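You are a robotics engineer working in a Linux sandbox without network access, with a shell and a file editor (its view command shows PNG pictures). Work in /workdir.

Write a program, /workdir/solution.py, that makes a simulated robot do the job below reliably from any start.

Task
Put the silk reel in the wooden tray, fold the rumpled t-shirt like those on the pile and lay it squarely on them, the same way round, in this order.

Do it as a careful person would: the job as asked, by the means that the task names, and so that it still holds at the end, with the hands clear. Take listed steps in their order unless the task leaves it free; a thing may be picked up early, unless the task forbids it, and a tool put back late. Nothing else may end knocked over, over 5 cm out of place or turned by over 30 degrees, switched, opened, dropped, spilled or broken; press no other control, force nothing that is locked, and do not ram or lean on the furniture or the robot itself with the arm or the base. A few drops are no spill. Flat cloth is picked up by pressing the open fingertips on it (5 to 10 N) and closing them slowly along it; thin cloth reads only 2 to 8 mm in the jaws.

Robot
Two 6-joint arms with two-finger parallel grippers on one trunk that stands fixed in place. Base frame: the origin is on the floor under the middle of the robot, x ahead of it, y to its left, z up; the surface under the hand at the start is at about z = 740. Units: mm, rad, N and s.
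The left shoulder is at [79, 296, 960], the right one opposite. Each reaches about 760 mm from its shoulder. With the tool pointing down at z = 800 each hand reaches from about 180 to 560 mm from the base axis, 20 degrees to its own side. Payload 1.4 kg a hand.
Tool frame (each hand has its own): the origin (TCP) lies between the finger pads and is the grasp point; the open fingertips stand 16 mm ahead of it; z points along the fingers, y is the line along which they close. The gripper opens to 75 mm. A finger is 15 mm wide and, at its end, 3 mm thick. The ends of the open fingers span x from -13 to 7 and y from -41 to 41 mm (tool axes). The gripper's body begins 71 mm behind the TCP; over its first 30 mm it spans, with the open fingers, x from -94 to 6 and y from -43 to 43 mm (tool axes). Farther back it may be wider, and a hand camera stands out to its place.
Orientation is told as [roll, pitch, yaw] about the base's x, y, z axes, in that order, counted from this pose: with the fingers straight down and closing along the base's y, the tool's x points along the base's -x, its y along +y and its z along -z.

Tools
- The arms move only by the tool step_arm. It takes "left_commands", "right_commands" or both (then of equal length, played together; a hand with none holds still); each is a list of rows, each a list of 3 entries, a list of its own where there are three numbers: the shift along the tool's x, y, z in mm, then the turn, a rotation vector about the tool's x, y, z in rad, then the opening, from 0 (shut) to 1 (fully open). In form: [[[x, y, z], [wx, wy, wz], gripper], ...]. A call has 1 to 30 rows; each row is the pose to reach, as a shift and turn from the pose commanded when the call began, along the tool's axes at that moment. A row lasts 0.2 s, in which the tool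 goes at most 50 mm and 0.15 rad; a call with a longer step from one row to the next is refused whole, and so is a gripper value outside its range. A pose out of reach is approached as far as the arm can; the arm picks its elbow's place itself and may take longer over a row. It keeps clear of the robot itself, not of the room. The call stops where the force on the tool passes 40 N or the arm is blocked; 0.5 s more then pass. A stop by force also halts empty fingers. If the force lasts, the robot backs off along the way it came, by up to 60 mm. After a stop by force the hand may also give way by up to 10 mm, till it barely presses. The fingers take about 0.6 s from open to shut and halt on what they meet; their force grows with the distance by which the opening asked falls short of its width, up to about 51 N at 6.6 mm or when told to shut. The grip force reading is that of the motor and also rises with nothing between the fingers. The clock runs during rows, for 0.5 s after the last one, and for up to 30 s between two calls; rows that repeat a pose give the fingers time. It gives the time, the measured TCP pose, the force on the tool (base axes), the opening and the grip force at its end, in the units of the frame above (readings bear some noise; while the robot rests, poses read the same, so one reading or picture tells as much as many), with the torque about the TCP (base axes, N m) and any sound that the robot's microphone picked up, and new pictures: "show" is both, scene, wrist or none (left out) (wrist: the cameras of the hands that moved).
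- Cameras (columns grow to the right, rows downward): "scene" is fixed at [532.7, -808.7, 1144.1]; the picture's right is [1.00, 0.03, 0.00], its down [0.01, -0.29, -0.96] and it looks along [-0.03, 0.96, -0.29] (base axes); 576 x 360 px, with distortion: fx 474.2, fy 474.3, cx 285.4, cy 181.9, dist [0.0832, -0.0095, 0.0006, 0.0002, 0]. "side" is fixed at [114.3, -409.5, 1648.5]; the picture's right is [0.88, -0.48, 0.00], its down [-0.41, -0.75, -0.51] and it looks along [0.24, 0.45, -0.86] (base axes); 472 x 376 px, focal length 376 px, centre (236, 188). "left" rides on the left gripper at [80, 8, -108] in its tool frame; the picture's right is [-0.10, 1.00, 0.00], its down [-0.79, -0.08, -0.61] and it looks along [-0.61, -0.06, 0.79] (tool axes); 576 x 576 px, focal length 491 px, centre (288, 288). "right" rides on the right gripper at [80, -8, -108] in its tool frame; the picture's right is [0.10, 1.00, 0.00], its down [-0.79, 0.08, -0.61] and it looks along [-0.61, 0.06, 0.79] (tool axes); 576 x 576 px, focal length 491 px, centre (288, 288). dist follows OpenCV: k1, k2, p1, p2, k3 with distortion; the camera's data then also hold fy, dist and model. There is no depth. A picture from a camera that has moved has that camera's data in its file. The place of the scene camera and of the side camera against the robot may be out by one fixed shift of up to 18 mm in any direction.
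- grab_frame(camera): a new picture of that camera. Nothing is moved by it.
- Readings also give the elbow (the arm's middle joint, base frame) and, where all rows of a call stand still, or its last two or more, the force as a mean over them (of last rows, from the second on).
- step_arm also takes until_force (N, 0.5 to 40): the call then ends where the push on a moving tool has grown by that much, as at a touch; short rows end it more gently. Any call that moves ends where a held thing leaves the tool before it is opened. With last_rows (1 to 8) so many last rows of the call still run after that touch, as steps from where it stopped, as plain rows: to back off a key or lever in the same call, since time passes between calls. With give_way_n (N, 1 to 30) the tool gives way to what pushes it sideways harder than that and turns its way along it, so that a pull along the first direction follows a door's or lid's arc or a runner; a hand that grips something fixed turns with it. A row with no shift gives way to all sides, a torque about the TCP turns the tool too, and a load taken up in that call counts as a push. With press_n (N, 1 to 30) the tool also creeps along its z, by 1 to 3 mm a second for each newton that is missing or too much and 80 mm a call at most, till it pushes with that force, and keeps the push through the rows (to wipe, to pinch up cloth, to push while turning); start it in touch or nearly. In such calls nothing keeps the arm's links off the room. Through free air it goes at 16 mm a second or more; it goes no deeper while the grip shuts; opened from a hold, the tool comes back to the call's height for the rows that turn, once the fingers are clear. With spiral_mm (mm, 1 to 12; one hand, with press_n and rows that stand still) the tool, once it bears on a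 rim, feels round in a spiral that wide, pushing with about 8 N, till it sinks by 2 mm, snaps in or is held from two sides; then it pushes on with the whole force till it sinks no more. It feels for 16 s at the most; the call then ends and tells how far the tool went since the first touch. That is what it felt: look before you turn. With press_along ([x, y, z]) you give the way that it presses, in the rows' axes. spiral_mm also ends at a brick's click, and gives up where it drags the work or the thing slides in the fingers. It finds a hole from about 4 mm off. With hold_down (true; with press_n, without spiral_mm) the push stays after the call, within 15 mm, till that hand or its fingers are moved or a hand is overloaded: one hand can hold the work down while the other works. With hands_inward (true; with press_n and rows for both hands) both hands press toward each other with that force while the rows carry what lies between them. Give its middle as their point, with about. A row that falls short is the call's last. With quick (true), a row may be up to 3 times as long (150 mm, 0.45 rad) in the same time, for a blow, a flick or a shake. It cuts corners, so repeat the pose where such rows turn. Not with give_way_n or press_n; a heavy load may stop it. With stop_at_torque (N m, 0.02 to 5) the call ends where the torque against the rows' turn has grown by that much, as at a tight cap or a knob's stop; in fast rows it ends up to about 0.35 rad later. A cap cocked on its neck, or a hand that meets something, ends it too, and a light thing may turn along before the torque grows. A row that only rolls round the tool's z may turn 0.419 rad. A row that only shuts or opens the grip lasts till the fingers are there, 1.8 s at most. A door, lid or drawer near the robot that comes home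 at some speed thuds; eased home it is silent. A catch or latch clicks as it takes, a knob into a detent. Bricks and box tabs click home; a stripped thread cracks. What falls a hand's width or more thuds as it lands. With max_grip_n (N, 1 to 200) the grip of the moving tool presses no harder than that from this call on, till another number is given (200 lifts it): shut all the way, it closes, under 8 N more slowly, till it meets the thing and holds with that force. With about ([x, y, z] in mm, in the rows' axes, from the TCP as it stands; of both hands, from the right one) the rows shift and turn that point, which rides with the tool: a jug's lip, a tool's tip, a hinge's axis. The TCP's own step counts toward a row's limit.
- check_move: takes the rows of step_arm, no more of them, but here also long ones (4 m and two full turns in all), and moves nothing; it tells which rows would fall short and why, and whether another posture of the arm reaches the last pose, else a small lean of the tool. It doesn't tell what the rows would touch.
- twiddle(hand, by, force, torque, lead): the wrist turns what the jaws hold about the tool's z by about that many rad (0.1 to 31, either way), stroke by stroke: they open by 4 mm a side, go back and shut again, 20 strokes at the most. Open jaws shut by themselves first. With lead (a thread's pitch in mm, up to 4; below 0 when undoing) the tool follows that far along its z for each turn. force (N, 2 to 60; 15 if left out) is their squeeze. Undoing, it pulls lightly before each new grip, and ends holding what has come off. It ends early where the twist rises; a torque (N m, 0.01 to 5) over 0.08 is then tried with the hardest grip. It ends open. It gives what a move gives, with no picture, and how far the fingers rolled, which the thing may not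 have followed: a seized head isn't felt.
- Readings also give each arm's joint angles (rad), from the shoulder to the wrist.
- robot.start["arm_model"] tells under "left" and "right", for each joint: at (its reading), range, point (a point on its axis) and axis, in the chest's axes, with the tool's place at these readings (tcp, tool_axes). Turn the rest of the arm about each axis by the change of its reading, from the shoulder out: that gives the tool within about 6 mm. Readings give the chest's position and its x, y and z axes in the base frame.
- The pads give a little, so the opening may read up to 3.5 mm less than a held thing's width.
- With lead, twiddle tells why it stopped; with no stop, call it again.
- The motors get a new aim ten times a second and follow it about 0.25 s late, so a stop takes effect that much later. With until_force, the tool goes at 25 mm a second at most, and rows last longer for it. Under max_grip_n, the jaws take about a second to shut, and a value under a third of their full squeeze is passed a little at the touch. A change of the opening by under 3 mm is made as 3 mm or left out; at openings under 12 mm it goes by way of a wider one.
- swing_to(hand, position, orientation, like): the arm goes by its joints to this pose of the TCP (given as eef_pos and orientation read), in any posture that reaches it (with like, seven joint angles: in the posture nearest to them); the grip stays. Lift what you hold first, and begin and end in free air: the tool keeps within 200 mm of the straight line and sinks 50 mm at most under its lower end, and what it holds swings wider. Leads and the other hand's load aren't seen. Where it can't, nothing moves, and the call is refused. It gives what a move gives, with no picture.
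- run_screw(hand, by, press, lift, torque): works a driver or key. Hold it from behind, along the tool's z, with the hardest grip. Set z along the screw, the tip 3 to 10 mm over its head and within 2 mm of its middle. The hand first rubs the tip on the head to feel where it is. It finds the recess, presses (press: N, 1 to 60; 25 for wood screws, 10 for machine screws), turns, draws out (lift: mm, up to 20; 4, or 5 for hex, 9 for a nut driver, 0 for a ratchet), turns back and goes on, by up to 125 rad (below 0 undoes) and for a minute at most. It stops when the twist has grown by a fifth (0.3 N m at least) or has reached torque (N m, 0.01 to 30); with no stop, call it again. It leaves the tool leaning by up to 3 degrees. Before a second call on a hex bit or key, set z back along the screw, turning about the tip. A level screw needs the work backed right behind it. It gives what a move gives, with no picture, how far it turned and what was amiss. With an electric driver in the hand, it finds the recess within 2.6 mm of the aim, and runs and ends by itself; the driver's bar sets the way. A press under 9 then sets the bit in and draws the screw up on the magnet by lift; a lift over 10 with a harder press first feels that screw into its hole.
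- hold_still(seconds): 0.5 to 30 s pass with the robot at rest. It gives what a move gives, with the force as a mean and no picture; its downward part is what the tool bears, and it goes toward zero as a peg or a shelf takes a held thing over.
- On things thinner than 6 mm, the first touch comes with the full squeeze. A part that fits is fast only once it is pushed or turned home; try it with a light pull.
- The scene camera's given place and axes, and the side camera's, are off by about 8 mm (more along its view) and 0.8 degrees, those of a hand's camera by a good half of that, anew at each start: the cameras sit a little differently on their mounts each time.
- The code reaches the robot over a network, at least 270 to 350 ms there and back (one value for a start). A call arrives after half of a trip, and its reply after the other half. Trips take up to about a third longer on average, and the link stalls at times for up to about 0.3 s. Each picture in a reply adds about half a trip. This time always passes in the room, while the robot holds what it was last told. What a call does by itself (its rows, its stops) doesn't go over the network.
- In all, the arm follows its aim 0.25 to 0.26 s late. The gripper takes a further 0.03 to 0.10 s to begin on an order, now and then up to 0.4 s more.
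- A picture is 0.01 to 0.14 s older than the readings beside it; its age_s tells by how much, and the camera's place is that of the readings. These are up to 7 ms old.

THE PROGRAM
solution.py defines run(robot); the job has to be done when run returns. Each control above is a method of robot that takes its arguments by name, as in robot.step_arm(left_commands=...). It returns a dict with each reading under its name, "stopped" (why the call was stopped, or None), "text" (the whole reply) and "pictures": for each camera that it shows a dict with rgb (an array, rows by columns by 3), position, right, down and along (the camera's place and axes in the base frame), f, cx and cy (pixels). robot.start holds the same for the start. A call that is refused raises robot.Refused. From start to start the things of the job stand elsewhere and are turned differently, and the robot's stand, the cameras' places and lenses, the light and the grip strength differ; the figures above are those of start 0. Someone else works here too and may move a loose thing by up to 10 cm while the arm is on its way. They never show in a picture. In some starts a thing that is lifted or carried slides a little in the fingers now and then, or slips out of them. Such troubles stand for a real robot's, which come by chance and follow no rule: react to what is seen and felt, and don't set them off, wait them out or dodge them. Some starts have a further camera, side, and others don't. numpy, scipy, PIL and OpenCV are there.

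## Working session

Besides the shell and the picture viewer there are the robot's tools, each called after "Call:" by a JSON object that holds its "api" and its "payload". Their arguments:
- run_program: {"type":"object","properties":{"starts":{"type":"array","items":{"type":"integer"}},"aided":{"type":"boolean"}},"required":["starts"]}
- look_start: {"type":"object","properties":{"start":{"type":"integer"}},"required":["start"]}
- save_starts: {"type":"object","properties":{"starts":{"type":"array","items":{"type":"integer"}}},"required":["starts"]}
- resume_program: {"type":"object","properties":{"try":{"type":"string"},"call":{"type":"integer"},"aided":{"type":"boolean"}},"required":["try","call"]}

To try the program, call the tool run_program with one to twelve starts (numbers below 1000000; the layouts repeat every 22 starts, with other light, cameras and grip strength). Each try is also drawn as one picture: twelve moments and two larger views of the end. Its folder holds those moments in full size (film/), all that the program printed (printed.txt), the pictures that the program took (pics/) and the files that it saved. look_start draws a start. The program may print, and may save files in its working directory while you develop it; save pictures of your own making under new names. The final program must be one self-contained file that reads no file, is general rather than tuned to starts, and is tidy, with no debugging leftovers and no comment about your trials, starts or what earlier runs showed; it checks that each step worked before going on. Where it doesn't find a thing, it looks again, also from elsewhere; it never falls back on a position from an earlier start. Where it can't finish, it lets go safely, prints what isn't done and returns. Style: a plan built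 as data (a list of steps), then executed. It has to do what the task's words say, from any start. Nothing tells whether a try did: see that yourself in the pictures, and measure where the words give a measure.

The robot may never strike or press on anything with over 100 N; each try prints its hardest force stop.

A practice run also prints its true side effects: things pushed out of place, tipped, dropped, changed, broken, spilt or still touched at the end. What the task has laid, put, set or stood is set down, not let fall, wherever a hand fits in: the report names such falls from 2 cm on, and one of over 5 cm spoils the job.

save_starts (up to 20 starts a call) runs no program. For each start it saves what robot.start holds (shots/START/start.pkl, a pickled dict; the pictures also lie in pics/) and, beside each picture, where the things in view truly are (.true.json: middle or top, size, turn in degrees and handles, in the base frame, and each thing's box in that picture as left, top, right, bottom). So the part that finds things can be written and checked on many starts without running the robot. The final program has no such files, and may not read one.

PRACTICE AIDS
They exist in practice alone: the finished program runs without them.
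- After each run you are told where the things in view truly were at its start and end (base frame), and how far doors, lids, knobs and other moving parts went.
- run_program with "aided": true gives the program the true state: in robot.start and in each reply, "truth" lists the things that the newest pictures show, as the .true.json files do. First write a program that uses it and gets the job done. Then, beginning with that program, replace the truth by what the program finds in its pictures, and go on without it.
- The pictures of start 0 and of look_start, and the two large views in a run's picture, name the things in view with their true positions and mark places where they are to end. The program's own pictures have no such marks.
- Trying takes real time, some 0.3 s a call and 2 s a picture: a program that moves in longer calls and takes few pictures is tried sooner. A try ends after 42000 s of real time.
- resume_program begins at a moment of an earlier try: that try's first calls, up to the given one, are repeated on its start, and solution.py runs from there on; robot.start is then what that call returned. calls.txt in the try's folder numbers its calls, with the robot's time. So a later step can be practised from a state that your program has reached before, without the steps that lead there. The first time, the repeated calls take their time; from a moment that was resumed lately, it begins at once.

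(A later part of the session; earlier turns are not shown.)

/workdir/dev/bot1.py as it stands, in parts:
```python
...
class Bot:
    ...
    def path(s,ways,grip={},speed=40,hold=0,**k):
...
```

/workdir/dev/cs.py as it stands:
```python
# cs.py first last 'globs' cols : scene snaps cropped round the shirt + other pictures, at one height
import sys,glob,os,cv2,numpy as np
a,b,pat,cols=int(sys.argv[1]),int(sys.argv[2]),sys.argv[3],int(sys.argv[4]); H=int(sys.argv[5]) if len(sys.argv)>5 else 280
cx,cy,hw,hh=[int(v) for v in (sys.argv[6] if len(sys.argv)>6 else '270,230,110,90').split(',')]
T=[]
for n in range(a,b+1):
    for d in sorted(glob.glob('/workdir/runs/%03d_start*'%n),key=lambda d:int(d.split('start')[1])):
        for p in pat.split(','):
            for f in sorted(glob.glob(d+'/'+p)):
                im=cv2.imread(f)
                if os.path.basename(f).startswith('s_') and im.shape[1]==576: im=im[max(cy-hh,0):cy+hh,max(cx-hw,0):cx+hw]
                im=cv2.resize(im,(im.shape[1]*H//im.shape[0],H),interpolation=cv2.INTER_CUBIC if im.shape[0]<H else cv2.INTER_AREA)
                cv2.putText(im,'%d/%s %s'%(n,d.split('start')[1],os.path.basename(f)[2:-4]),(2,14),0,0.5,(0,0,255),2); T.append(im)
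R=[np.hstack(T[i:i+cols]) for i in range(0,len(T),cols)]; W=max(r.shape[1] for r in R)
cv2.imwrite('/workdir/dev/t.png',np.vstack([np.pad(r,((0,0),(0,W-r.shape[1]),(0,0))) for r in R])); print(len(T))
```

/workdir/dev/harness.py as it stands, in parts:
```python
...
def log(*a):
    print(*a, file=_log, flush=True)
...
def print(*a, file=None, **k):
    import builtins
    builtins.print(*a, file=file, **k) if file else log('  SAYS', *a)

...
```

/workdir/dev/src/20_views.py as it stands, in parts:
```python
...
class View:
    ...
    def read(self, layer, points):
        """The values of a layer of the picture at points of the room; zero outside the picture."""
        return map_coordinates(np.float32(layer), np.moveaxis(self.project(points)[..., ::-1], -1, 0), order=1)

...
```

Call:
{"api": "run_program", "payload": {"starts": [286,287,289,290,293,299,304,305,306,307,321,329], "aided": true}}

```text
start 286: the program ran to its end; ended at 418 s after 230 calls; force stops 0; side effects: none; picture: runs/115_start286/film.png
truly, at the start (base frame, mm): silk reel middle [666.0, -145.0, 761.0], turned -50.0 degrees; wooden tray top [285.0, 405.0, 744.0], turned -107.0 degrees; rumpled t-shirt middle [372.0, 119.0, 748.0], its own corners (two of the hem, then the upper outer ends) [[300.0, 270.0, 742.0], [173.0, 49.0, 742.0], [415.0, -121.0, 743.0], [429.0, 317.0, 741.0]], the middle of its top edge [547.0, 110.0, 742.0], 67% lying open; folded yellow t-shirt middle [338.0, -267.0, 771.0], turned -89.0 degrees; wooden tray middle [285.0, 405.0, 750.0], turned -107.0 degrees; folded yellow t-shirt middle [349.0, -274.0, 750.0], turned -91.0 degrees; neck disc middle [319.0, -555.0, 744.0], turned -90.0 degrees
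truly, at the end (base frame, mm): silk reel middle [284.0, 406.0, 766.0], turned 55.0 degrees; wooden tray top [285.0, 405.0, 744.0], turned -107.0 degrees; rumpled t-shirt middle [326.0, -258.0, 794.0], its own corners (two of the hem, then the upper outer ends) [[411.0, -231.0, 797.0], [382.0, -295.0, 792.0], [372.0, -224.0, 801.0], [372.0, -285.0, 792.0]], the middle of its top edge [435.0, -253.0, 783.0], 30% lying open; folded yellow t-shirt middle [338.0, -267.0, 771.0], turned -89.0 degrees; folded yellow t-shirt middle [349.0, -274.0, 750.0], turned -91.0 degrees; wooden tray middle [285.0, 405.0, 750.0], turned -107.0 degrees

start 287: the program ran to its end; ended at 223 s after 126 calls; force stops 0; side effects: none; picture: runs/115_start287/film.png
truly, at the start (base frame, mm): silk reel middle [574.0, -149.0, 761.0], turned 67.0 degrees; wooden tray top [288.0, 479.0, 744.0], turned -112.0 degrees; rumpled t-shirt middle [382.0, 200.0, 748.0], its own corners (two of the hem, then the upper outer ends) [[281.0, 334.0, 742.0], [202.0, 91.0, 742.0], [473.0, -26.0, 743.0], [398.0, 406.0, 741.0]], the middle of its top edge [555.0, 227.0, 742.0], 67% lying open; folded yellow t-shirt middle [338.0, -217.0, 771.0], turned -89.0 degrees; neck disc middle [319.0, -505.0, 744.0], turned -90.0 degrees; folded yellow t-shirt middle [349.0, -224.0, 750.0], turned -91.0 degrees; shoulder piece middle [222.0, -505.0, 753.0], turned -77.0 degrees; wooden tray middle [288.0, 479.0, 750.0], turned -112.0 degrees; form slice middle [418.0, -622.0, 753.0], turned -97.0 degrees
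truly, at the end (base frame, mm): silk reel middle [283.0, 480.0, 766.0], turned 179.0 degrees; wooden tray top [288.0, 479.0, 744.0], turned -112.0 degrees; rumpled t-shirt middle [517.0, 135.0, 746.0], its own corners (two of the hem, then the upper outer ends) [[548.0, 377.0, 745.0], [650.0, 276.0, 756.0], [439.0, 48.0, 750.0], [358.0, 106.0, 764.0]], the middle of its top edge [418.0, -33.0, 742.0], 68% lying open; folded yellow t-shirt middle [338.0, -217.0, 771.0], turned -89.0 degrees; folded yellow t-shirt middle [349.0, -224.0, 750.0], turned -91.0 degrees; wooden tray middle [288.0, 479.0, 750.0], turned -112.0 degrees

start 289: the program ran to its end; ended at 407 s after 218 calls; force stops 0; side effects: none; picture: runs/115_start289/film.png
truly, at the start (base frame, mm): silk reel middle [546.0, -187.0, 761.0], turned -90.0 degrees; wooden tray top [260.0, 352.0, 744.0], turned -127.0 degrees; rumpled t-shirt middle [408.0, 34.0, 748.0], its own corners (two of the hem, then the upper outer ends) [[295.0, 159.0, 742.0], [238.0, -90.0, 742.0], [519.0, -182.0, 743.0], [405.0, 241.0, 741.0]], the middle of its top edge [578.0, 77.0, 742.0], 67% lying open; folded yellow t-shirt middle [338.0, -367.0, 771.0], turned -89.0 degrees; folded yellow t-shirt middle [349.0, -374.0, 750.0], turned -91.0 degrees; wooden tray middle [260.0, 352.0, 750.0], turned -127.0 degrees
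truly, at the end (base frame, mm): silk reel middle [255.0, 351.0, 766.0], turned 51.0 degrees; wooden tray top [260.0, 352.0, 744.0], turned -127.0 degrees; rumpled t-shirt middle [328.0, -372.0, 793.0], its own corners (two of the hem, then the upper outer ends) [[396.0, -330.0, 796.0], [384.0, -416.0, 787.0], [382.0, -334.0, 803.0], [355.0, -403.0, 787.0]], the middle of its top edge [445.0, -360.0, 783.0], 30% lying open; folded yellow t-shirt middle [339.0, -366.0, 771.0], turned -88.0 degrees; folded yellow t-shirt middle [349.0, -373.0, 750.0], turned -91.0 degrees; wooden tray middle [260.0, 352.0, 750.0], turned -127.0 degrees

start 290: the program ran to its end; ended at 237 s after 137 calls; force stops 0; side effects: none; picture: runs/115_start290/film.png
truly, at the start (base frame, mm): silk reel middle [546.0, -260.0, 761.0], turned -134.0 degrees; wooden tray top [341.0, 524.0, 744.0], turned -113.0 degrees; rumpled t-shirt middle [418.0, 123.0, 748.0], its own corners (two of the hem, then the upper outer ends) [[343.0, 274.0, 742.0], [220.0, 50.0, 742.0], [465.0, -115.0, 743.0], [471.0, 323.0, 741.0]], the middle of its top edge [593.0, 118.0, 742.0], 67% lying open; folded yellow t-shirt middle [338.0, -267.0, 771.0], turned -89.0 degrees; folded yellow t-shirt middle [349.0, -274.0, 750.0], turned -91.0 degrees; neck disc middle [319.0, -555.0, 744.0], turned -90.0 degrees; wooden tray middle [341.0, 524.0, 750.0], turned -113.0 degrees
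truly, at the end (base frame, mm): silk reel middle [326.0, 513.0, 766.0], turned 3.0 degrees; wooden tray top [341.0, 524.0, 744.0], turned -113.0 degrees; rumpled t-shirt middle [500.0, 68.0, 746.0], its own corners (two of the hem, then the upper outer ends) [[517.0, 296.0, 742.0], [686.0, 217.0, 745.0], [427.0, 24.0, 753.0], [288.0, 79.0, 746.0]], the middle of its top edge [436.0, -117.0, 742.0], 75% lying open; folded yellow t-shirt middle [338.0, -267.0, 771.0], turned -89.0 degrees; folded yellow t-shirt middle [349.0, -274.0, 750.0], turned -91.0 degrees; neck disc middle [319.0, -555.0, 744.0], turned -90.0 degrees; wooden tray middle [341.0, 524.0, 750.0], turned -113.0 degrees

start 293: the program ran to its end; ended at 432 s after 245 calls; force stops 0; side effects: none; picture: runs/115_start293/film.png
truly, at the start (base frame, mm): silk reel middle [533.0, -244.0, 761.0], turned 41.0 degrees; wooden tray top [265.0, 396.0, 744.0], turned -50.0 degrees; rumpled t-shirt middle [421.0, 152.0, 748.0], its own corners (two of the hem, then the upper outer ends) [[351.0, 304.0, 742.0], [222.0, 84.0, 742.0], [462.0, -89.0, 743.0], [480.0, 349.0, 741.0]], the middle of its top edge [596.0, 141.0, 742.0], 67% lying open; folded yellow t-shirt middle [338.0, -267.0, 771.0], turned -89.0 degrees; folded yellow t-shirt middle [349.0, -274.0, 750.0], turned -91.0 degrees; neck disc middle [319.0, -555.0, 744.0], turned -90.0 degrees; wooden tray middle [265.0, 396.0, 750.0], turned -50.0 degrees; form slice middle [418.0, -672.0, 753.0], turned -97.0 degrees
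truly, at the end (base frame, mm): silk reel middle [258.0, 394.0, 766.0], turned 170.0 degrees; wooden tray top [265.0, 396.0, 744.0], turned -50.0 degrees; rumpled t-shirt middle [331.0, -262.0, 794.0], its own corners (two of the hem, then the upper outer ends) [[413.0, -233.0, 792.0], [405.0, -289.0, 789.0], [357.0, -216.0, 801.0], [354.0, -280.0, 791.0]], the middle of its top edge [447.0, -250.0, 793.0], 28% lying open; folded yellow t-shirt middle [338.0, -267.0, 771.0], turned -89.0 degrees; folded yellow t-shirt middle [349.0, -274.0, 750.0], turned -91.0 degrees; wooden tray middle [265.0, 396.0, 750.0], turned -50.0 degrees

start 299: the program ran to its end; ended at 365 s after 193 calls; force stops 0; side effects: none; picture: runs/115_start299/film.png
truly, at the start (base frame, mm): silk reel middle [580.0, -335.0, 761.0], turned -115.0 degrees; wooden tray top [361.0, 220.0, 744.0], turned -62.0 degrees; rumpled t-shirt middle [443.0, -45.0, 748.0], its own corners (two of the hem, then the upper outer ends) [[372.0, 107.0, 742.0], [244.0, -115.0, 742.0], [485.0, -285.0, 743.0], [501.0, 153.0, 741.0]], the middle of its top edge [618.0, -55.0, 742.0], 68% lying open; folded yellow t-shirt middle [388.0, -467.0, 771.0], turned -89.0 degrees; folded yellow t-shirt middle [399.0, -474.0, 750.0], turned -91.0 degrees; wooden tray middle [361.0, 220.0, 750.0], turned -62.0 degrees
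truly, at the end (base frame, mm): silk reel middle [363.0, 231.0, 766.0], turned -49.0 degrees; wooden tray top [361.0, 220.0, 744.0], turned -62.0 degrees; rumpled t-shirt middle [383.0, -463.0, 795.0], its own corners (two of the hem, then the upper outer ends) [[454.0, -430.0, 794.0], [447.0, -492.0, 786.0], [422.0, -422.0, 808.0], [438.0, -479.0, 788.0]], the middle of its top edge [493.0, -460.0, 783.0], 28% lying open; folded yellow t-shirt middle [388.0, -467.0, 771.0], turned -89.0 degrees; folded yellow t-shirt middle [399.0, -474.0, 750.0], turned -91.0 degrees; wooden tray middle [361.0, 220.0, 750.0], turned -62.0 degrees; neck disc middle [369.0, -755.0, 744.0], turned -90.0 degrees

start 304: the program ran to its end; ended at 396 s after 219 calls; force stops 0; side effects: none; picture: runs/115_start304/film.png
truly, at the start (base frame, mm): silk reel middle [581.0, -379.0, 761.0], turned -113.0 degrees; wooden tray top [355.0, 319.0, 744.0], turned -92.0 degrees; rumpled t-shirt middle [453.0, -29.0, 748.0], its own corners (two of the hem, then the upper outer ends) [[366.0, 115.0, 742.0], [262.0, -118.0, 742.0], [520.0, -263.0, 743.0], [490.0, 174.0, 741.0]], the middle of its top edge [628.0, -20.0, 742.0], 67% lying open; folded yellow t-shirt middle [388.0, -417.0, 771.0], turned -89.0 degrees; folded yellow t-shirt middle [399.0, -424.0, 750.0], turned -91.0 degrees; wooden tray middle [355.0, 319.0, 750.0], turned -92.0 degrees; shoulder piece middle [272.0, -705.0, 753.0], turned -77.0 degrees; neck disc middle [369.0, -705.0, 744.0], turned -90.0 degrees
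truly, at the end (base frame, mm): silk reel middle [355.0, 319.0, 766.0], turned -29.0 degrees; wooden tray top [355.0, 319.0, 744.0], turned -92.0 degrees; rumpled t-shirt middle [375.0, -416.0, 793.0], its own corners (two of the hem, then the upper outer ends) [[451.0, -388.0, 797.0], [449.0, -444.0, 795.0], [404.0, -385.0, 802.0], [429.0, -425.0, 794.0]], the middle of its top edge [484.0, -411.0, 783.0], 29% lying open; folded yellow t-shirt middle [389.0, -416.0, 771.0], turned -88.0 degrees; folded yellow t-shirt middle [400.0, -423.0, 750.0], turned -91.0 degrees; wooden tray middle [355.0, 319.0, 750.0], turned -92.0 degrees; shoulder piece middle [272.0, -705.0, 753.0], turned -77.0 degrees

start 305: the program ran to its end; ended at 404 s after 216 calls; force stops 0; side effects: none; picture: runs/115_start305/film.png
truly, at the start (base frame, mm): silk reel middle [572.0, -228.0, 761.0], turned -115.0 degrees; wooden tray top [401.0, 534.0, 744.0], turned -55.0 degrees; rumpled t-shirt middle [431.0, 155.0, 748.0], its own corners (two of the hem, then the upper outer ends) [[353.0, 304.0, 742.0], [236.0, 77.0, 742.0], [484.0, -82.0, 743.0], [480.0, 356.0, 741.0]], the middle of its top edge [607.0, 154.0, 742.0], 67% lying open; shoulder piece middle [272.0, -505.0, 753.0], turned -77.0 degrees; neck disc middle [369.0, -505.0, 744.0], turned -90.0 degrees; folded yellow t-shirt middle [388.0, -217.0, 771.0], turned -89.0 degrees; folded yellow t-shirt middle [399.0, -224.0, 750.0], turned -91.0 degrees; form slice middle [468.0, -622.0, 753.0], turned -97.0 degrees; wooden tray middle [401.0, 534.0, 750.0], turned -55.0 degrees
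truly, at the end (base frame, mm): silk reel middle [407.0, 540.0, 766.0], turned -35.0 degrees; wooden tray top [401.0, 534.0, 744.0], turned -55.0 degrees; rumpled t-shirt middle [377.0, -215.0, 793.0], its own corners (two of the hem, then the upper outer ends) [[456.0, -152.0, 801.0], [442.0, -242.0, 791.0], [428.0, -180.0, 796.0], [406.0, -230.0, 787.0]], the middle of its top edge [490.0, -209.0, 783.0], 30% lying open; folded yellow t-shirt middle [388.0, -217.0, 771.0], turned -89.0 degrees; folded yellow t-shirt middle [399.0, -224.0, 750.0], turned -91.0 degrees; wooden tray middle [401.0, 534.0, 750.0], turned -55.0 degrees; shoulder piece middle [272.0, -505.0, 753.0], turned -77.0 degrees

start 306: the program ran to its end; ended at 372 s after 201 calls; force stops 0; side effects: none; picture: runs/115_start306/film.png
truly, at the start (base frame, mm): silk reel middle [573.0, -294.0, 761.0], turned 109.0 degrees; wooden tray top [333.0, 214.0, 744.0], turned -97.0 degrees; rumpled t-shirt middle [443.0, -1.0, 748.0], its own corners (two of the hem, then the upper outer ends) [[357.0, 144.0, 742.0], [251.0, -89.0, 742.0], [508.0, -235.0, 743.0], [481.0, 202.0, 741.0]], the middle of its top edge [618.0, 7.0, 742.0], 68% lying open; folded yellow t-shirt middle [388.0, -417.0, 771.0], turned -89.0 degrees; wooden tray middle [333.0, 214.0, 750.0], turned -97.0 degrees; folded yellow t-shirt middle [399.0, -424.0, 750.0], turned -91.0 degrees; shoulder piece middle [272.0, -705.0, 753.0], turned -77.0 degrees; neck disc middle [369.0, -705.0, 744.0], turned -90.0 degrees; bun foot middle [271.0, -822.0, 754.0], turned -78.0 degrees; form slice middle [368.0, -822.0, 753.0], turned -95.0 degrees
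truly, at the end (base frame, mm): silk reel middle [326.0, 220.0, 766.0], turned 172.0 degrees; wooden tray top [333.0, 214.0, 744.0], turned -97.0 degrees; rumpled t-shirt middle [375.0, -411.0, 795.0], its own corners (two of the hem, then the upper outer ends) [[469.0, -402.0, 790.0], [474.0, -434.0, 792.0], [400.0, -381.0, 809.0], [399.0, -413.0, 786.0]], the middle of its top edge [474.0, -416.0, 794.0], 26% lying open; folded yellow t-shirt middle [389.0, -415.0, 771.0], turned -88.0 degrees; folded yellow t-shirt middle [400.0, -422.0, 750.0], turned -91.0 degrees; wooden tray middle [333.0, 214.0, 750.0], turned -97.0 degrees; neck disc middle [369.0, -705.0, 744.0], turned -90.0 degrees; shoulder piece middle [272.0, -705.0, 753.0], turned -77.0 degrees

start 307: the program ran to its end; ended at 509 s after 297 calls; force stops 0; side effects: none; picture: runs/115_start307/film.png
truly, at the start (base frame, mm): silk reel middle [589.0, -356.0, 761.0], turned 42.0 degrees; wooden tray top [424.0, 320.0, 744.0], turned -117.0 degrees; rumpled t-shirt middle [491.0, -80.0, 748.0], its own corners (two of the hem, then the upper outer ends) [[390.0, 54.0, 742.0], [310.0, -188.0, 742.0], [581.0, -306.0, 743.0], [508.0, 126.0, 741.0]], the middle of its top edge [665.0, -54.0, 742.0], 67% lying open; folded yellow t-shirt middle [388.0, -467.0, 771.0], turned -89.0 degrees; folded yellow t-shirt middle [399.0, -474.0, 750.0], turned -91.0 degrees; wooden tray middle [424.0, 320.0, 750.0], turned -117.0 degrees
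truly, at the end (base frame, mm): silk reel middle [427.0, 323.0, 766.0], turned 128.0 degrees; wooden tray top [424.0, 320.0, 744.0], turned -117.0 degrees; rumpled t-shirt middle [372.0, -456.0, 796.0], its own corners (two of the hem, then the upper outer ends) [[448.0, -469.0, 796.0], [457.0, -486.0, 795.0], [398.0, -417.0, 814.0], [425.0, -489.0, 795.0]], the middle of its top edge [467.0, -485.0, 787.0], 25% lying open; folded yellow t-shirt middle [388.0, -467.0, 771.0], turned -89.0 degrees; folded yellow t-shirt middle [399.0, -474.0, 750.0], turned -91.0 degrees; wooden tray middle [424.0, 320.0, 750.0], turned -117.0 degrees; neck disc middle [369.0, -755.0, 744.0], turned -90.0 degrees

start 321: the program ran to its end; ended at 338 s after 194 calls; force stops 0; side effects: none; picture: runs/115_start321/film.png
truly, at the start (base frame, mm): silk reel middle [580.0, -335.0, 761.0], turned -115.0 degrees; wooden tray top [361.0, 220.0, 744.0], turned -62.0 degrees; rumpled t-shirt middle [443.0, -45.0, 748.0], its own corners (two of the hem, then the upper outer ends) [[372.0, 107.0, 742.0], [244.0, -115.0, 742.0], [485.0, -285.0, 743.0], [501.0, 153.0, 741.0]], the middle of its top edge [618.0, -55.0, 742.0], 68% lying open; wooden tray middle [361.0, 220.0, 750.0], turned -62.0 degrees; folded yellow t-shirt middle [388.0, -467.0, 771.0], turned -89.0 degrees; folded yellow t-shirt middle [399.0, -474.0, 750.0], turned -91.0 degrees
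truly, at the end (base frame, mm): silk reel middle [361.0, 230.0, 766.0], turned -49.0 degrees; wooden tray top [361.0, 220.0, 744.0], turned -62.0 degrees; rumpled t-shirt middle [383.0, -464.0, 796.0], its own corners (two of the hem, then the upper outer ends) [[463.0, -444.0, 795.0], [457.0, -497.0, 789.0], [413.0, -427.0, 809.0], [417.0, -472.0, 787.0]], the middle of its top edge [492.0, -465.0, 783.0], 27% lying open; folded yellow t-shirt middle [388.0, -467.0, 771.0], turned -89.0 degrees; folded yellow t-shirt middle [399.0, -474.0, 750.0], turned -91.0 degrees; wooden tray middle [361.0, 220.0, 750.0], turned -62.0 degrees; neck disc middle [369.0, -755.0, 744.0], turned -90.0 degrees

start 329: the program ran to its end; ended at 387 s after 211 calls; force stops 0; side effects: none; picture: runs/115_start329/film.png
truly, at the start (base frame, mm): silk reel middle [589.0, -356.0, 761.0], turned 42.0 degrees; wooden tray top [424.0, 320.0, 744.0], turned -117.0 degrees; rumpled t-shirt middle [491.0, -80.0, 748.0], its own corners (two of the hem, then the upper outer ends) [[390.0, 54.0, 742.0], [310.0, -188.0, 742.0], [581.0, -306.0, 743.0], [508.0, 126.0, 741.0]], the middle of its top edge [665.0, -54.0, 742.0], 67% lying open; folded yellow t-shirt middle [388.0, -467.0, 771.0], turned -89.0 degrees; folded yellow t-shirt middle [399.0, -474.0, 750.0], turned -91.0 degrees; wooden tray middle [424.0, 320.0, 750.0], turned -117.0 degrees
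truly, at the end (base frame, mm): silk reel middle [425.0, 321.0, 766.0], turned 126.0 degrees; wooden tray top [424.0, 320.0, 744.0], turned -117.0 degrees; rumpled t-shirt middle [373.0, -458.0, 796.0], its own corners (two of the hem, then the upper outer ends) [[457.0, -450.0, 793.0], [454.0, -480.0, 798.0], [405.0, -429.0, 812.0], [405.0, -486.0, 790.0]], the middle of its top edge [474.0, -467.0, 785.0], 25% lying open; folded yellow t-shirt middle [388.0, -467.0, 771.0], turned -89.0 degrees; folded yellow t-shirt middle [399.0, -474.0, 750.0], turned -91.0 degrees; wooden tray middle [424.0, 320.0, 750.0], turned -117.0 degrees; neck disc middle [369.0, -755.0, 744.0], turned -90.0 degrees
```

```bash
cd /workdir/dev; for n in 287 290; do echo == $n; grep -v '^#' ../runs/115_start$n/log.txt | sed -n '/^A t/,$p' | cut -c1-190; done; grep -H 'stroke neck\|SAYS\|leant' ../runs/115_start*/log.txt | cut -c18-150; python3 - <<'E'
import glob,cv2,numpy as np
rows=[]
for n in (287,290):
    d='/workdir/runs/115_start%d/'%n
    f=sorted(glob.glob(d+'o_*_[sab].jpg'))+sorted(glob.glob(d+'p_*_B*.jpg'))[:2]
    ims=[cv2.imread(p) for p in f];rows.append(np.hstack([cv2.resize(i,(i.shape[1]*380//i.shape[0],380)) for i in ims]))
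w=max(r.shape[1] for r in rows);cv2.imwrite('t.png',np.vstack([np.pad(r,((0,0),(0,w-r.shape[1]),(0,0))) for r in rows]))
E
```

```text
== 287
A t 96.7
  place -125 [540,110] hem to 5
  pinch l-0 r-2 l off[-2,1,2] ang[-30,-13,0] w4.5 r off[-2,6,0] ang[43,38,1] w4.2
  hold l off[-5,-9,-7] ang[-89,-8,20] w4.4 r off[9,4,-2] ang[-39,-14,26] w3.6
  down l off[-6,-10,0] ang[-113,1,33] w4.2 r off[8,6,5] ang[-83,0,2] w2.1
  seen 4 area 114 a -231..214 [-147,95] [-152,96] [-216,105] [-167,106] sides [245,352,347,409] top 26 TRUE [[-228,-133],[-190,45],[131,-34],[108,-239],[209,-4]]
B t 163.7
  pinch l+2 r-4 l off[2,-2,-2] ang[52,6,-1] w2.1 r off[2,-3,1] ang[57,11,-1] w1.7
101 step_arm real 64 t 186.5 w 2.1 0.0 stopped in row 9 (right hand): the held thing left the tool; the commanded pose is now the measured one {'stopped in row 9 (right hand)': 'the held thi
  SAYS Could not fold in its other side: stopped in row 9 (right hand): the held thing left the tool; the commanded pose is now the measured one.
  seen 5 area 98 a -241..194 [-166,41] [-175,58] [-208,69] [-174,76] sides [205,353,264,407] top 33 TRUE [[-230,-151],[-200,-11],[106,-65],[101,-165],[186,-39]]
  SAYS Could not fold in its other side: the shirt shows no flat sleeve.
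  seen 4 area 101 a -253..196 [-129,85] [-149,93] [-186,96] [-136,84] sides [205,353,264,407] top 33 TRUE [[-239,-111],[-198,26],[102,-53],[89,-151],[184,-33]]
  SAYS Could not fold in its other side: the shirt shows no flat sleeve.
  FAILED
== 290
A t 149.9
  place -125 [540,70] hem to 5
  pinch l+14 r+2 l off[1,-2,6] ang[-24,-6,0] w2.0 r off[-1,0,-2] ang[3,32,0] w2.9
  hold l off[-6,-6,-6] ang[-94,-8,19] w2.0 r off[10,5,-1] ang[-41,-13,25] w2.6
  down l off[-1,-9,9] ang[-111,8,36] w2.0 r off[5,5,3] ang[-86,1,2] w2.4
  seen 5 area 110 a -214..220 [-94,112] [-184,109] [-185,107] [-177,104] sides [313,272,310,439] top 28 TRUE [[-172,-148],[-204,35],[102,-66],[137,-212],[213,22]]
B t 207.6
  SAYS Could not fold in its other side: the shirt shows no flat sleeve.
  seen 5 area 110 a -212..220 [-104,83] [-210,89] [-203,88] [-208,88] sides [313,272,310,439] top 28 TRUE [[-167,-174],[-205,9],[105,-84],[144,-228],[213,8]]
  SAYS Could not fold in its other side: the shirt shows no flat sleeve.
  seen 5 area 110 a -214..221 [-105,84] [-210,87] [-201,85] [-210,87] sides [313,272,310,439] top 28 TRUE [[-167,-174],[-204,9],[105,-84],[143,-229],[213,7]]
  SAYS Could not fold in its other side: the shirt shows no flat sleeve.
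  FAILED
286/log.txt:  stroke neck [-46,-6] 2.0 top 35.0
287/log.txt:  SAYS Could not fold in its other side: stopped in row 9 (right hand): the held thing left the tool; the commanded pose 
287/log.txt:  SAYS Could not fold in its other side: the shirt shows no flat sleeve.
287/log.txt:  SAYS Could not fold in its other side: the shirt shows no flat sleeve.
289/log.txt:  stroke neck [-47,-16] 2.0 top 39.0
290/log.txt:  SAYS Could not put the silk reel in the tray: the right hand is empty.
290/log.txt:  SAYS Could not fold in its other side: the shirt shows no flat sleeve.
290/log.txt:  SAYS Could not fold in its other side: the shirt shows no flat sleeve.
290/log.txt:  SAYS Could not fold in its other side: the shirt shows no flat sleeve.
293/log.txt:  stroke neck [-36,-5] 2.0 top 41.0
299/log.txt:  stroke neck [-64,15] 4.0 top 36.0
304/log.txt:  stroke neck [-54,8] 2.0 top 41.0
305/log.txt:  stroke neck [-5,19] 37.0 top 54.0
306/log.txt:  stroke neck [-14,9] 13.0 top 39.0
307/log.txt:  stroke neck [-24,-14] 7.0 top 40.0
307/log.txt:  SAYS Did not manage to lay it on the pile.
307/log.txt:  SAYS Could not lay it on the pile: the shirt is not to be seen.
307/log.txt:  SAYS Could not lay it on the pile: the shirt is not to be seen.
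321/log.txt:  stroke neck [-48,17] 2.0 top 41.0
329/log.txt:  stroke neck [-28,-17] 2.0 top 39.0
```

View /workdir/dev/t.png

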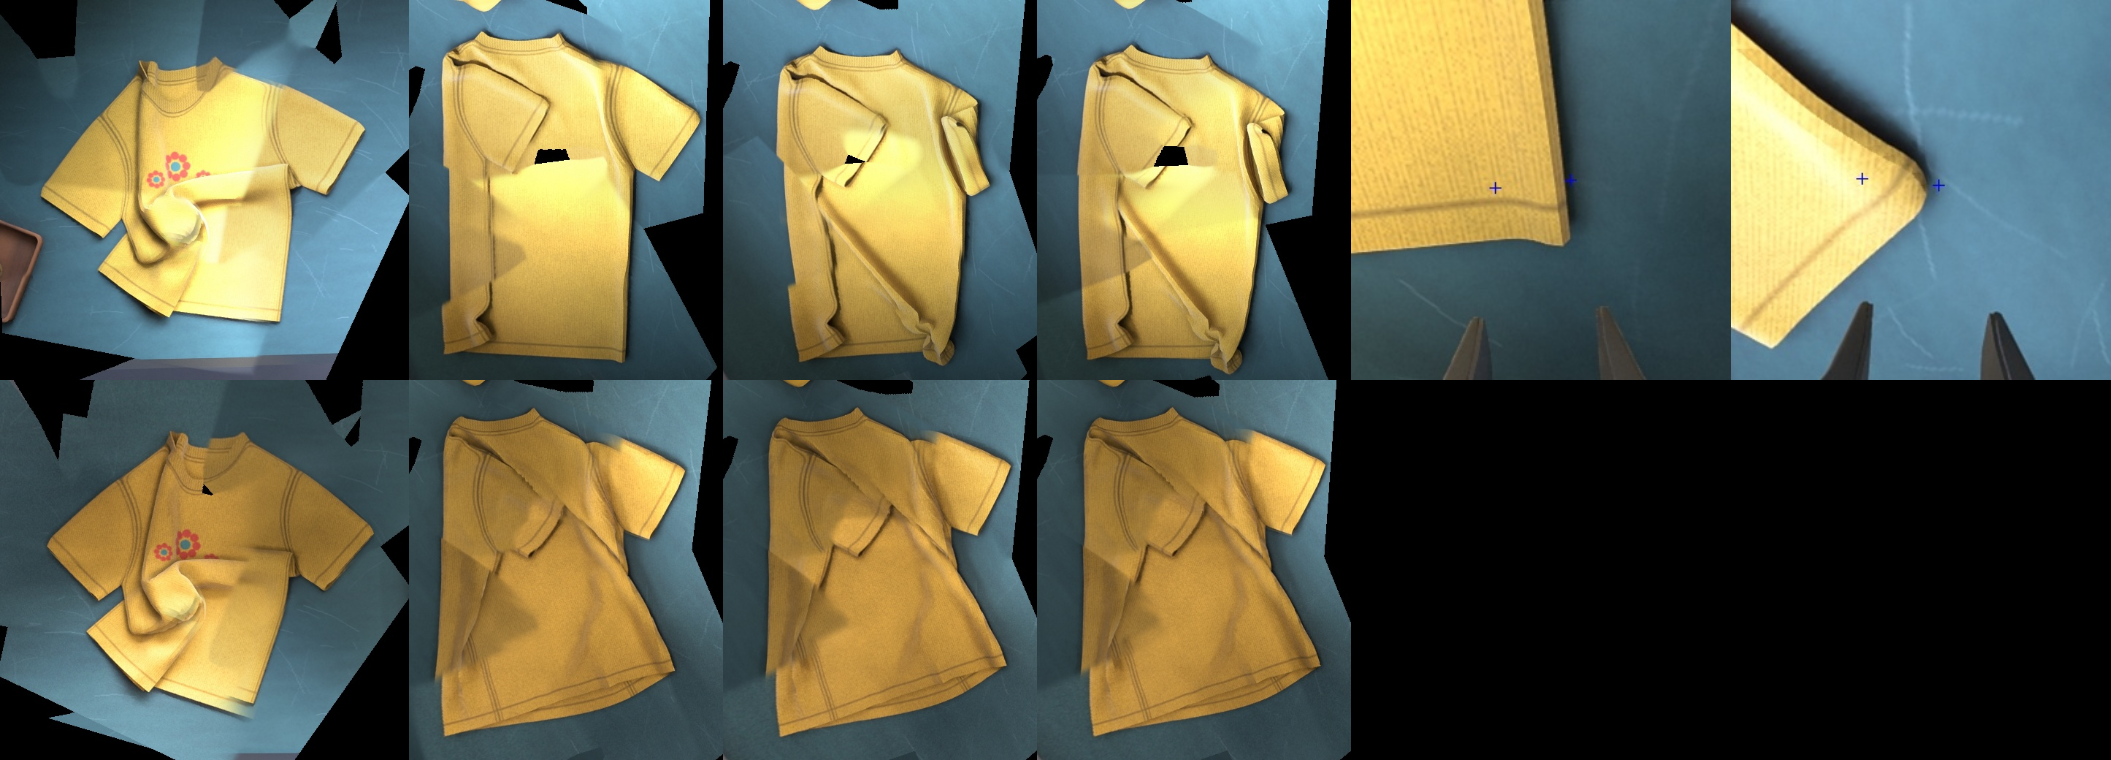

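```bash
cd /workdir/dev; python3 - <<'E'
import glob,re,os
A=[];B=[]
for d in sorted(glob.glob('/workdir/runs/*_start*')):
    b=int(os.path.basename(d)[:3])
    if b<83 or not os.path.exists(d+'/log.txt'): continue
    L=open(d+'/log.txt').read();n=os.path.basename(d).replace('_start','/')
    m=re.search(r'\nA t.*?(?=\nB t|\Z)',L,re.S)
    if m:
        p=[l for l in m.group(0).split('\n') if l.startswith('  pinch')];s=[l for l in m.group(0).split('\n') if l.startswith('  seen')]
        if p and s: A.append((float(re.findall(r' w([\d.]+)',p[0])[0]),n,len(p),p[0][8:100],re.search(r'sides \S+',s[-1]).group(0) if 'sides' in s[-1] else ''))
    m=re.search(r'\nB t.*?(?=\nC t|\Z)',L,re.S)
    if m:
        p=[l for l in m.group(0).split('\n') if l.startswith('  pinch')]
        if p: B.append((float(re.findall(r' w([\d.]+)',p[0])[-1]),'SAYS' in m.group(0),n))
A.sort();print(len(A),[a[0] for a in A])
for a in A[:9]: print(a)
B.sort();print(len(B),[b[0] for b in B],[b for b in B if b[1]])
E
python3 cs.py 115 115 'e_*_E.jpg' 5 280; cp t.png t1.png; python3 cs.py 115 115 'o_*_c.jpg' 7 240;  python3 -c "
import cv2,numpy as np
a=cv2.imread('t1.png');b=cv2.imread('t.png')
w=max(a.shape[1],b.shape[1]);f=lambda x:np.pad(x,((0,0),(0,w-x.shape[1]),(0,0)))
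cv2.imwrite('t2.png',np.vstack([f(a),f(b)]))"; grep -H 'exam E\|exam D' ../runs/115_start*/log.txt | cut -c18-125 | grep 'exam E\|307'; for n in 307 329 306; do sed -n '/^D t/,$p' ../runs/115_start$n/log.txt | grep 'pinch\|hold\|spread\|overhang\|left the' | cut -c1-130; done
```

```text
110 [2.0, 2.1, 2.2, 2.2, 2.3, 2.3, 2.4, 2.4, 2.5, 2.5, 2.6, 2.6, 2.6, 2.6, 2.6, 2.6, 2.7, 2.7, 2.8, 2.8, 2.8, 2.9, 2.9, 2.9, 3.0, 3.0, 3.0, 3.0, 3.1, 3.1, 3.2, 3.2, 3.2, 3.2, 3.4, 3.4, 3.6, 3.7, 3.7, 3.7, 3.8, 3.8, 3.8, 3.9, 3.9, 3.9, 3.9, 4.0, 4.0, 4.0, 4.0, 4.1, 4.1, 4.2, 4.2, 4.2, 4.2, 4.2, 4.2, 4.3, 4.3, 4.3, 4.3, 4.3, 4.3, 4.3, 4.3, 4.3, 4.3, 4.3, 4.4, 4.4, 4.4, 4.4, 4.4, 4.4, 4.4, 4.4, 4.5, 4.5, 4.5, 4.5, 4.5, 4.6, 4.6, 4.6, 4.6, 4.6, 4.6, 4.6, 4.6, 4.7, 4.7, 4.7, 4.8, 4.8, 4.8, 4.8, 4.8, 4.8, 4.8, 4.8, 4.9, 4.9, 4.9, 5.0, 5.0, 5.0, 5.0, 5.1]
(2.0, '115/290', 1, 'l+14 r+2 l off[1,-2,6] ang[-24,-6,0] w2.0 r off[-1,0,-2] ang[3,32,0] w2.9', 'sides [313,272,310,439]')
(2.1, '088/205', 1, 'l-2 r-6 l off[0,-1,2] ang[-37,3,0] w2.1 r off[-2,3,-2] ang[9,29,1] w2.7', 'sides [303,249,327,418]')
(2.2, '083/17', 1, 'l-2 r-6 l off[-2,-1,1] ang[-27,5,0] w2.2 r off[-1,1,-2] ang[-11,23,0] w3.2', 'sides [257,345,344,422]')
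(2.2, '104/249', 1, 'l-4 r-6 l off[0,-1,1] ang[-36,2,0] w2.2 r off[-2,2,-5] ang[9,29,1] w2.6', 'sides [258,333,331,414]')
(2.3, '104/259', 1, 'l-2 r-6 l off[1,-1,0] ang[-26,5,0] w2.3 r off[-1,1,-2] ang[-10,24,0] w4.3', 'sides [254,345,346,419]')
(2.3, '115/305', 1, 'l-2 r-2 l off[1,1,2] ang[-37,9,0] w2.3 r off[-1,8,1] ang[16,34,2] w3.9', 'sides [249,338,326,419]')
(2.4, '086/109', 1, 'l-0 r-4 l off[-1,1,-1] ang[-11,20,0] w2.4 r off[1,3,2] ang[7,32,1] w2.8', 'sides [253,348,346,416]')
(2.4, '115/306', 1, 'l-2 r-4 l off[-1,0,0] ang[-15,1,0] w2.4 r off[-1,4,-2] ang[2,21,1] w3.1', 'sides [253,349,347,417]')
(2.5, '086/87', 1, 'l-2 r-4 l off[0,-1,0] ang[-11,20,0] w2.5 r off[0,5,0] ang[8,31,1] w2.5', 'sides [253,338,344,413]')
102 [1.4, 1.4, 1.6, 1.6, 1.6, 1.6, 1.6, 1.6, 1.7, 1.7, 1.7, 1.7, 1.7, 1.7, 1.8, 1.8, 1.8, 1.8, 1.8, 1.8, 1.8, 1.8, 1.8, 1.8, 1.8, 1.9, 1.9, 1.9, 1.9, 1.9, 1.9, 1.9, 1.9, 1.9, 1.9, 1.9, 1.9, 1.9, 1.9, 1.9, 1.9, 1.9, 2.0, 2.0, 2.0, 2.0, 2.0, 2.0, 2.0, 2.0, 2.0, 2.0, 2.0, 2.0, 2.0, 2.0, 2.0, 2.0, 2.0, 2.0, 2.1, 2.1, 2.1, 2.1, 2.1, 2.1, 2.1, 2.1, 2.1, 2.1, 2.1, 2.2, 2.2, 2.2, 2.5, 2.5, 2.6, 2.6, 2.6, 2.6, 2.7, 2.7, 2.7, 2.8, 2.8, 2.9, 2.9, 2.9, 3.0, 3.0, 3.0, 3.2, 3.2, 3.2, 3.2, 3.5, 3.6, 3.8, 4.5, 5.1, 5.2, 5.3] [(1.7, True, '115/287'), (3.0, True, '088/205')]
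9
10
286/log.txt:  exam E top 29.0 z 12.0 box [[-95,109],[-117,-83],[92,-89],[103,101]] neck [97,14] own [[73,36]
289/log.txt:  exam E top 32.0 z 11.0 box [[-94,103],[-118,-94],[109,-91],[114,76]] neck [107,7] own [[58,37]
293/log.txt:  exam E top 29.0 z 12.0 box [[94,100],[-107,89],[-89,-95],[111,-73]] neck [109,17] own [[75,34]
299/log.txt:  exam E top 40.0 z 13.0 box [[102,97],[-86,103],[-102,-89],[105,-80]] neck [105,7] own [[66,37]
304/log.txt:  exam E top 27.0 z 11.0 box [[85,104],[-110,89],[-106,-97],[91,-93]] neck [96,6] own [[63,29],[
305/log.txt:  exam E top 30.0 z 11.0 box [[82,100],[-108,95],[-110,-92],[92,-92]] neck [102,8] own [[68,65],
306/log.txt:  exam E top 36.0 z 13.0 box [[-93,99],[-109,-80],[83,-85],[82,82]] neck [86,1] own [[81,15],[86
307/log.txt:  exam D top 41.0 z 14.0 box [[-90,114],[-114,-66],[67,-98],[91,82]] neck [79,-18] own [[60,-2],
321/log.txt:  exam E top 40.0 z 14.0 box [[102,86],[-89,95],[-102,-87],[106,-83]] neck [104,2] own [[75,23],
329/log.txt:  exam E top 37.0 z 14.0 box [[-102,104],[-114,-69],[79,-97],[93,80]] neck [86,0] own [[69,17],[
159 step_arm real 81 t 294.9 w 19.8 18.5 stopped in row 7 (right hand): the held thing left the tool; the commanded pose is now th
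  pinch l+2 r-4 l off[18,-11,2] ang[55,-16,-5] w9.5 r off[0,15,9] ang[28,20,3] w8.5
  hold l off[2,-11,-3] ang[48,31,-20] w9.2 r off[-10,8,0] ang[37,30,30] w8.0
  spread ['left'] l off[-17,-6,-2] ang[-4,64,-62] w8.5 r off[-3,12,-1] ang[-2,23,3] w7.8
  spread ['right'] l off[0,0,4] ang[-2,55,-48] w50.0 r off[-2,8,-2] ang[-6,24,-2] w7.5
  overhang [8,25]
  pinch l+4 r+8 l off[21,-13,0] ang[52,-16,-6] w8.6 r off[-2,14,10] ang[28,18,3] w8.0
  hold l off[6,-9,-1] ang[46,24,-19] w8.3 r off[-10,10,1] ang[38,29,26] w7.0
  spread ['left'] l off[-17,-7,-2] ang[-3,64,-63] w7.7 r off[-4,10,-2] ang[-2,24,3] w6.7
  spread ['right'] l off[-1,0,1] ang[-2,54,-48] w50.6 r off[-1,9,-1] ang[-6,24,-2] w6.7
  overhang [7,15]
  overhang [7,17]
  pinch l+0 r-2 l off[21,-11,-2] ang[55,-17,-5] w9.5 r off[-11,13,2] ang[41,23,3] w6.6
  hold l off[7,-6,-2] ang[46,16,-20] w9.4 r off[-12,7,-5] ang[43,28,14] w6.1
  spread ['left', 'right'] l off[-13,-7,2] ang[-7,62,-57] w8.8 r off[-3,13,-2] ang[-4,24,2] w4.9
  overhang [5,17]
  overhang [3,17]
```

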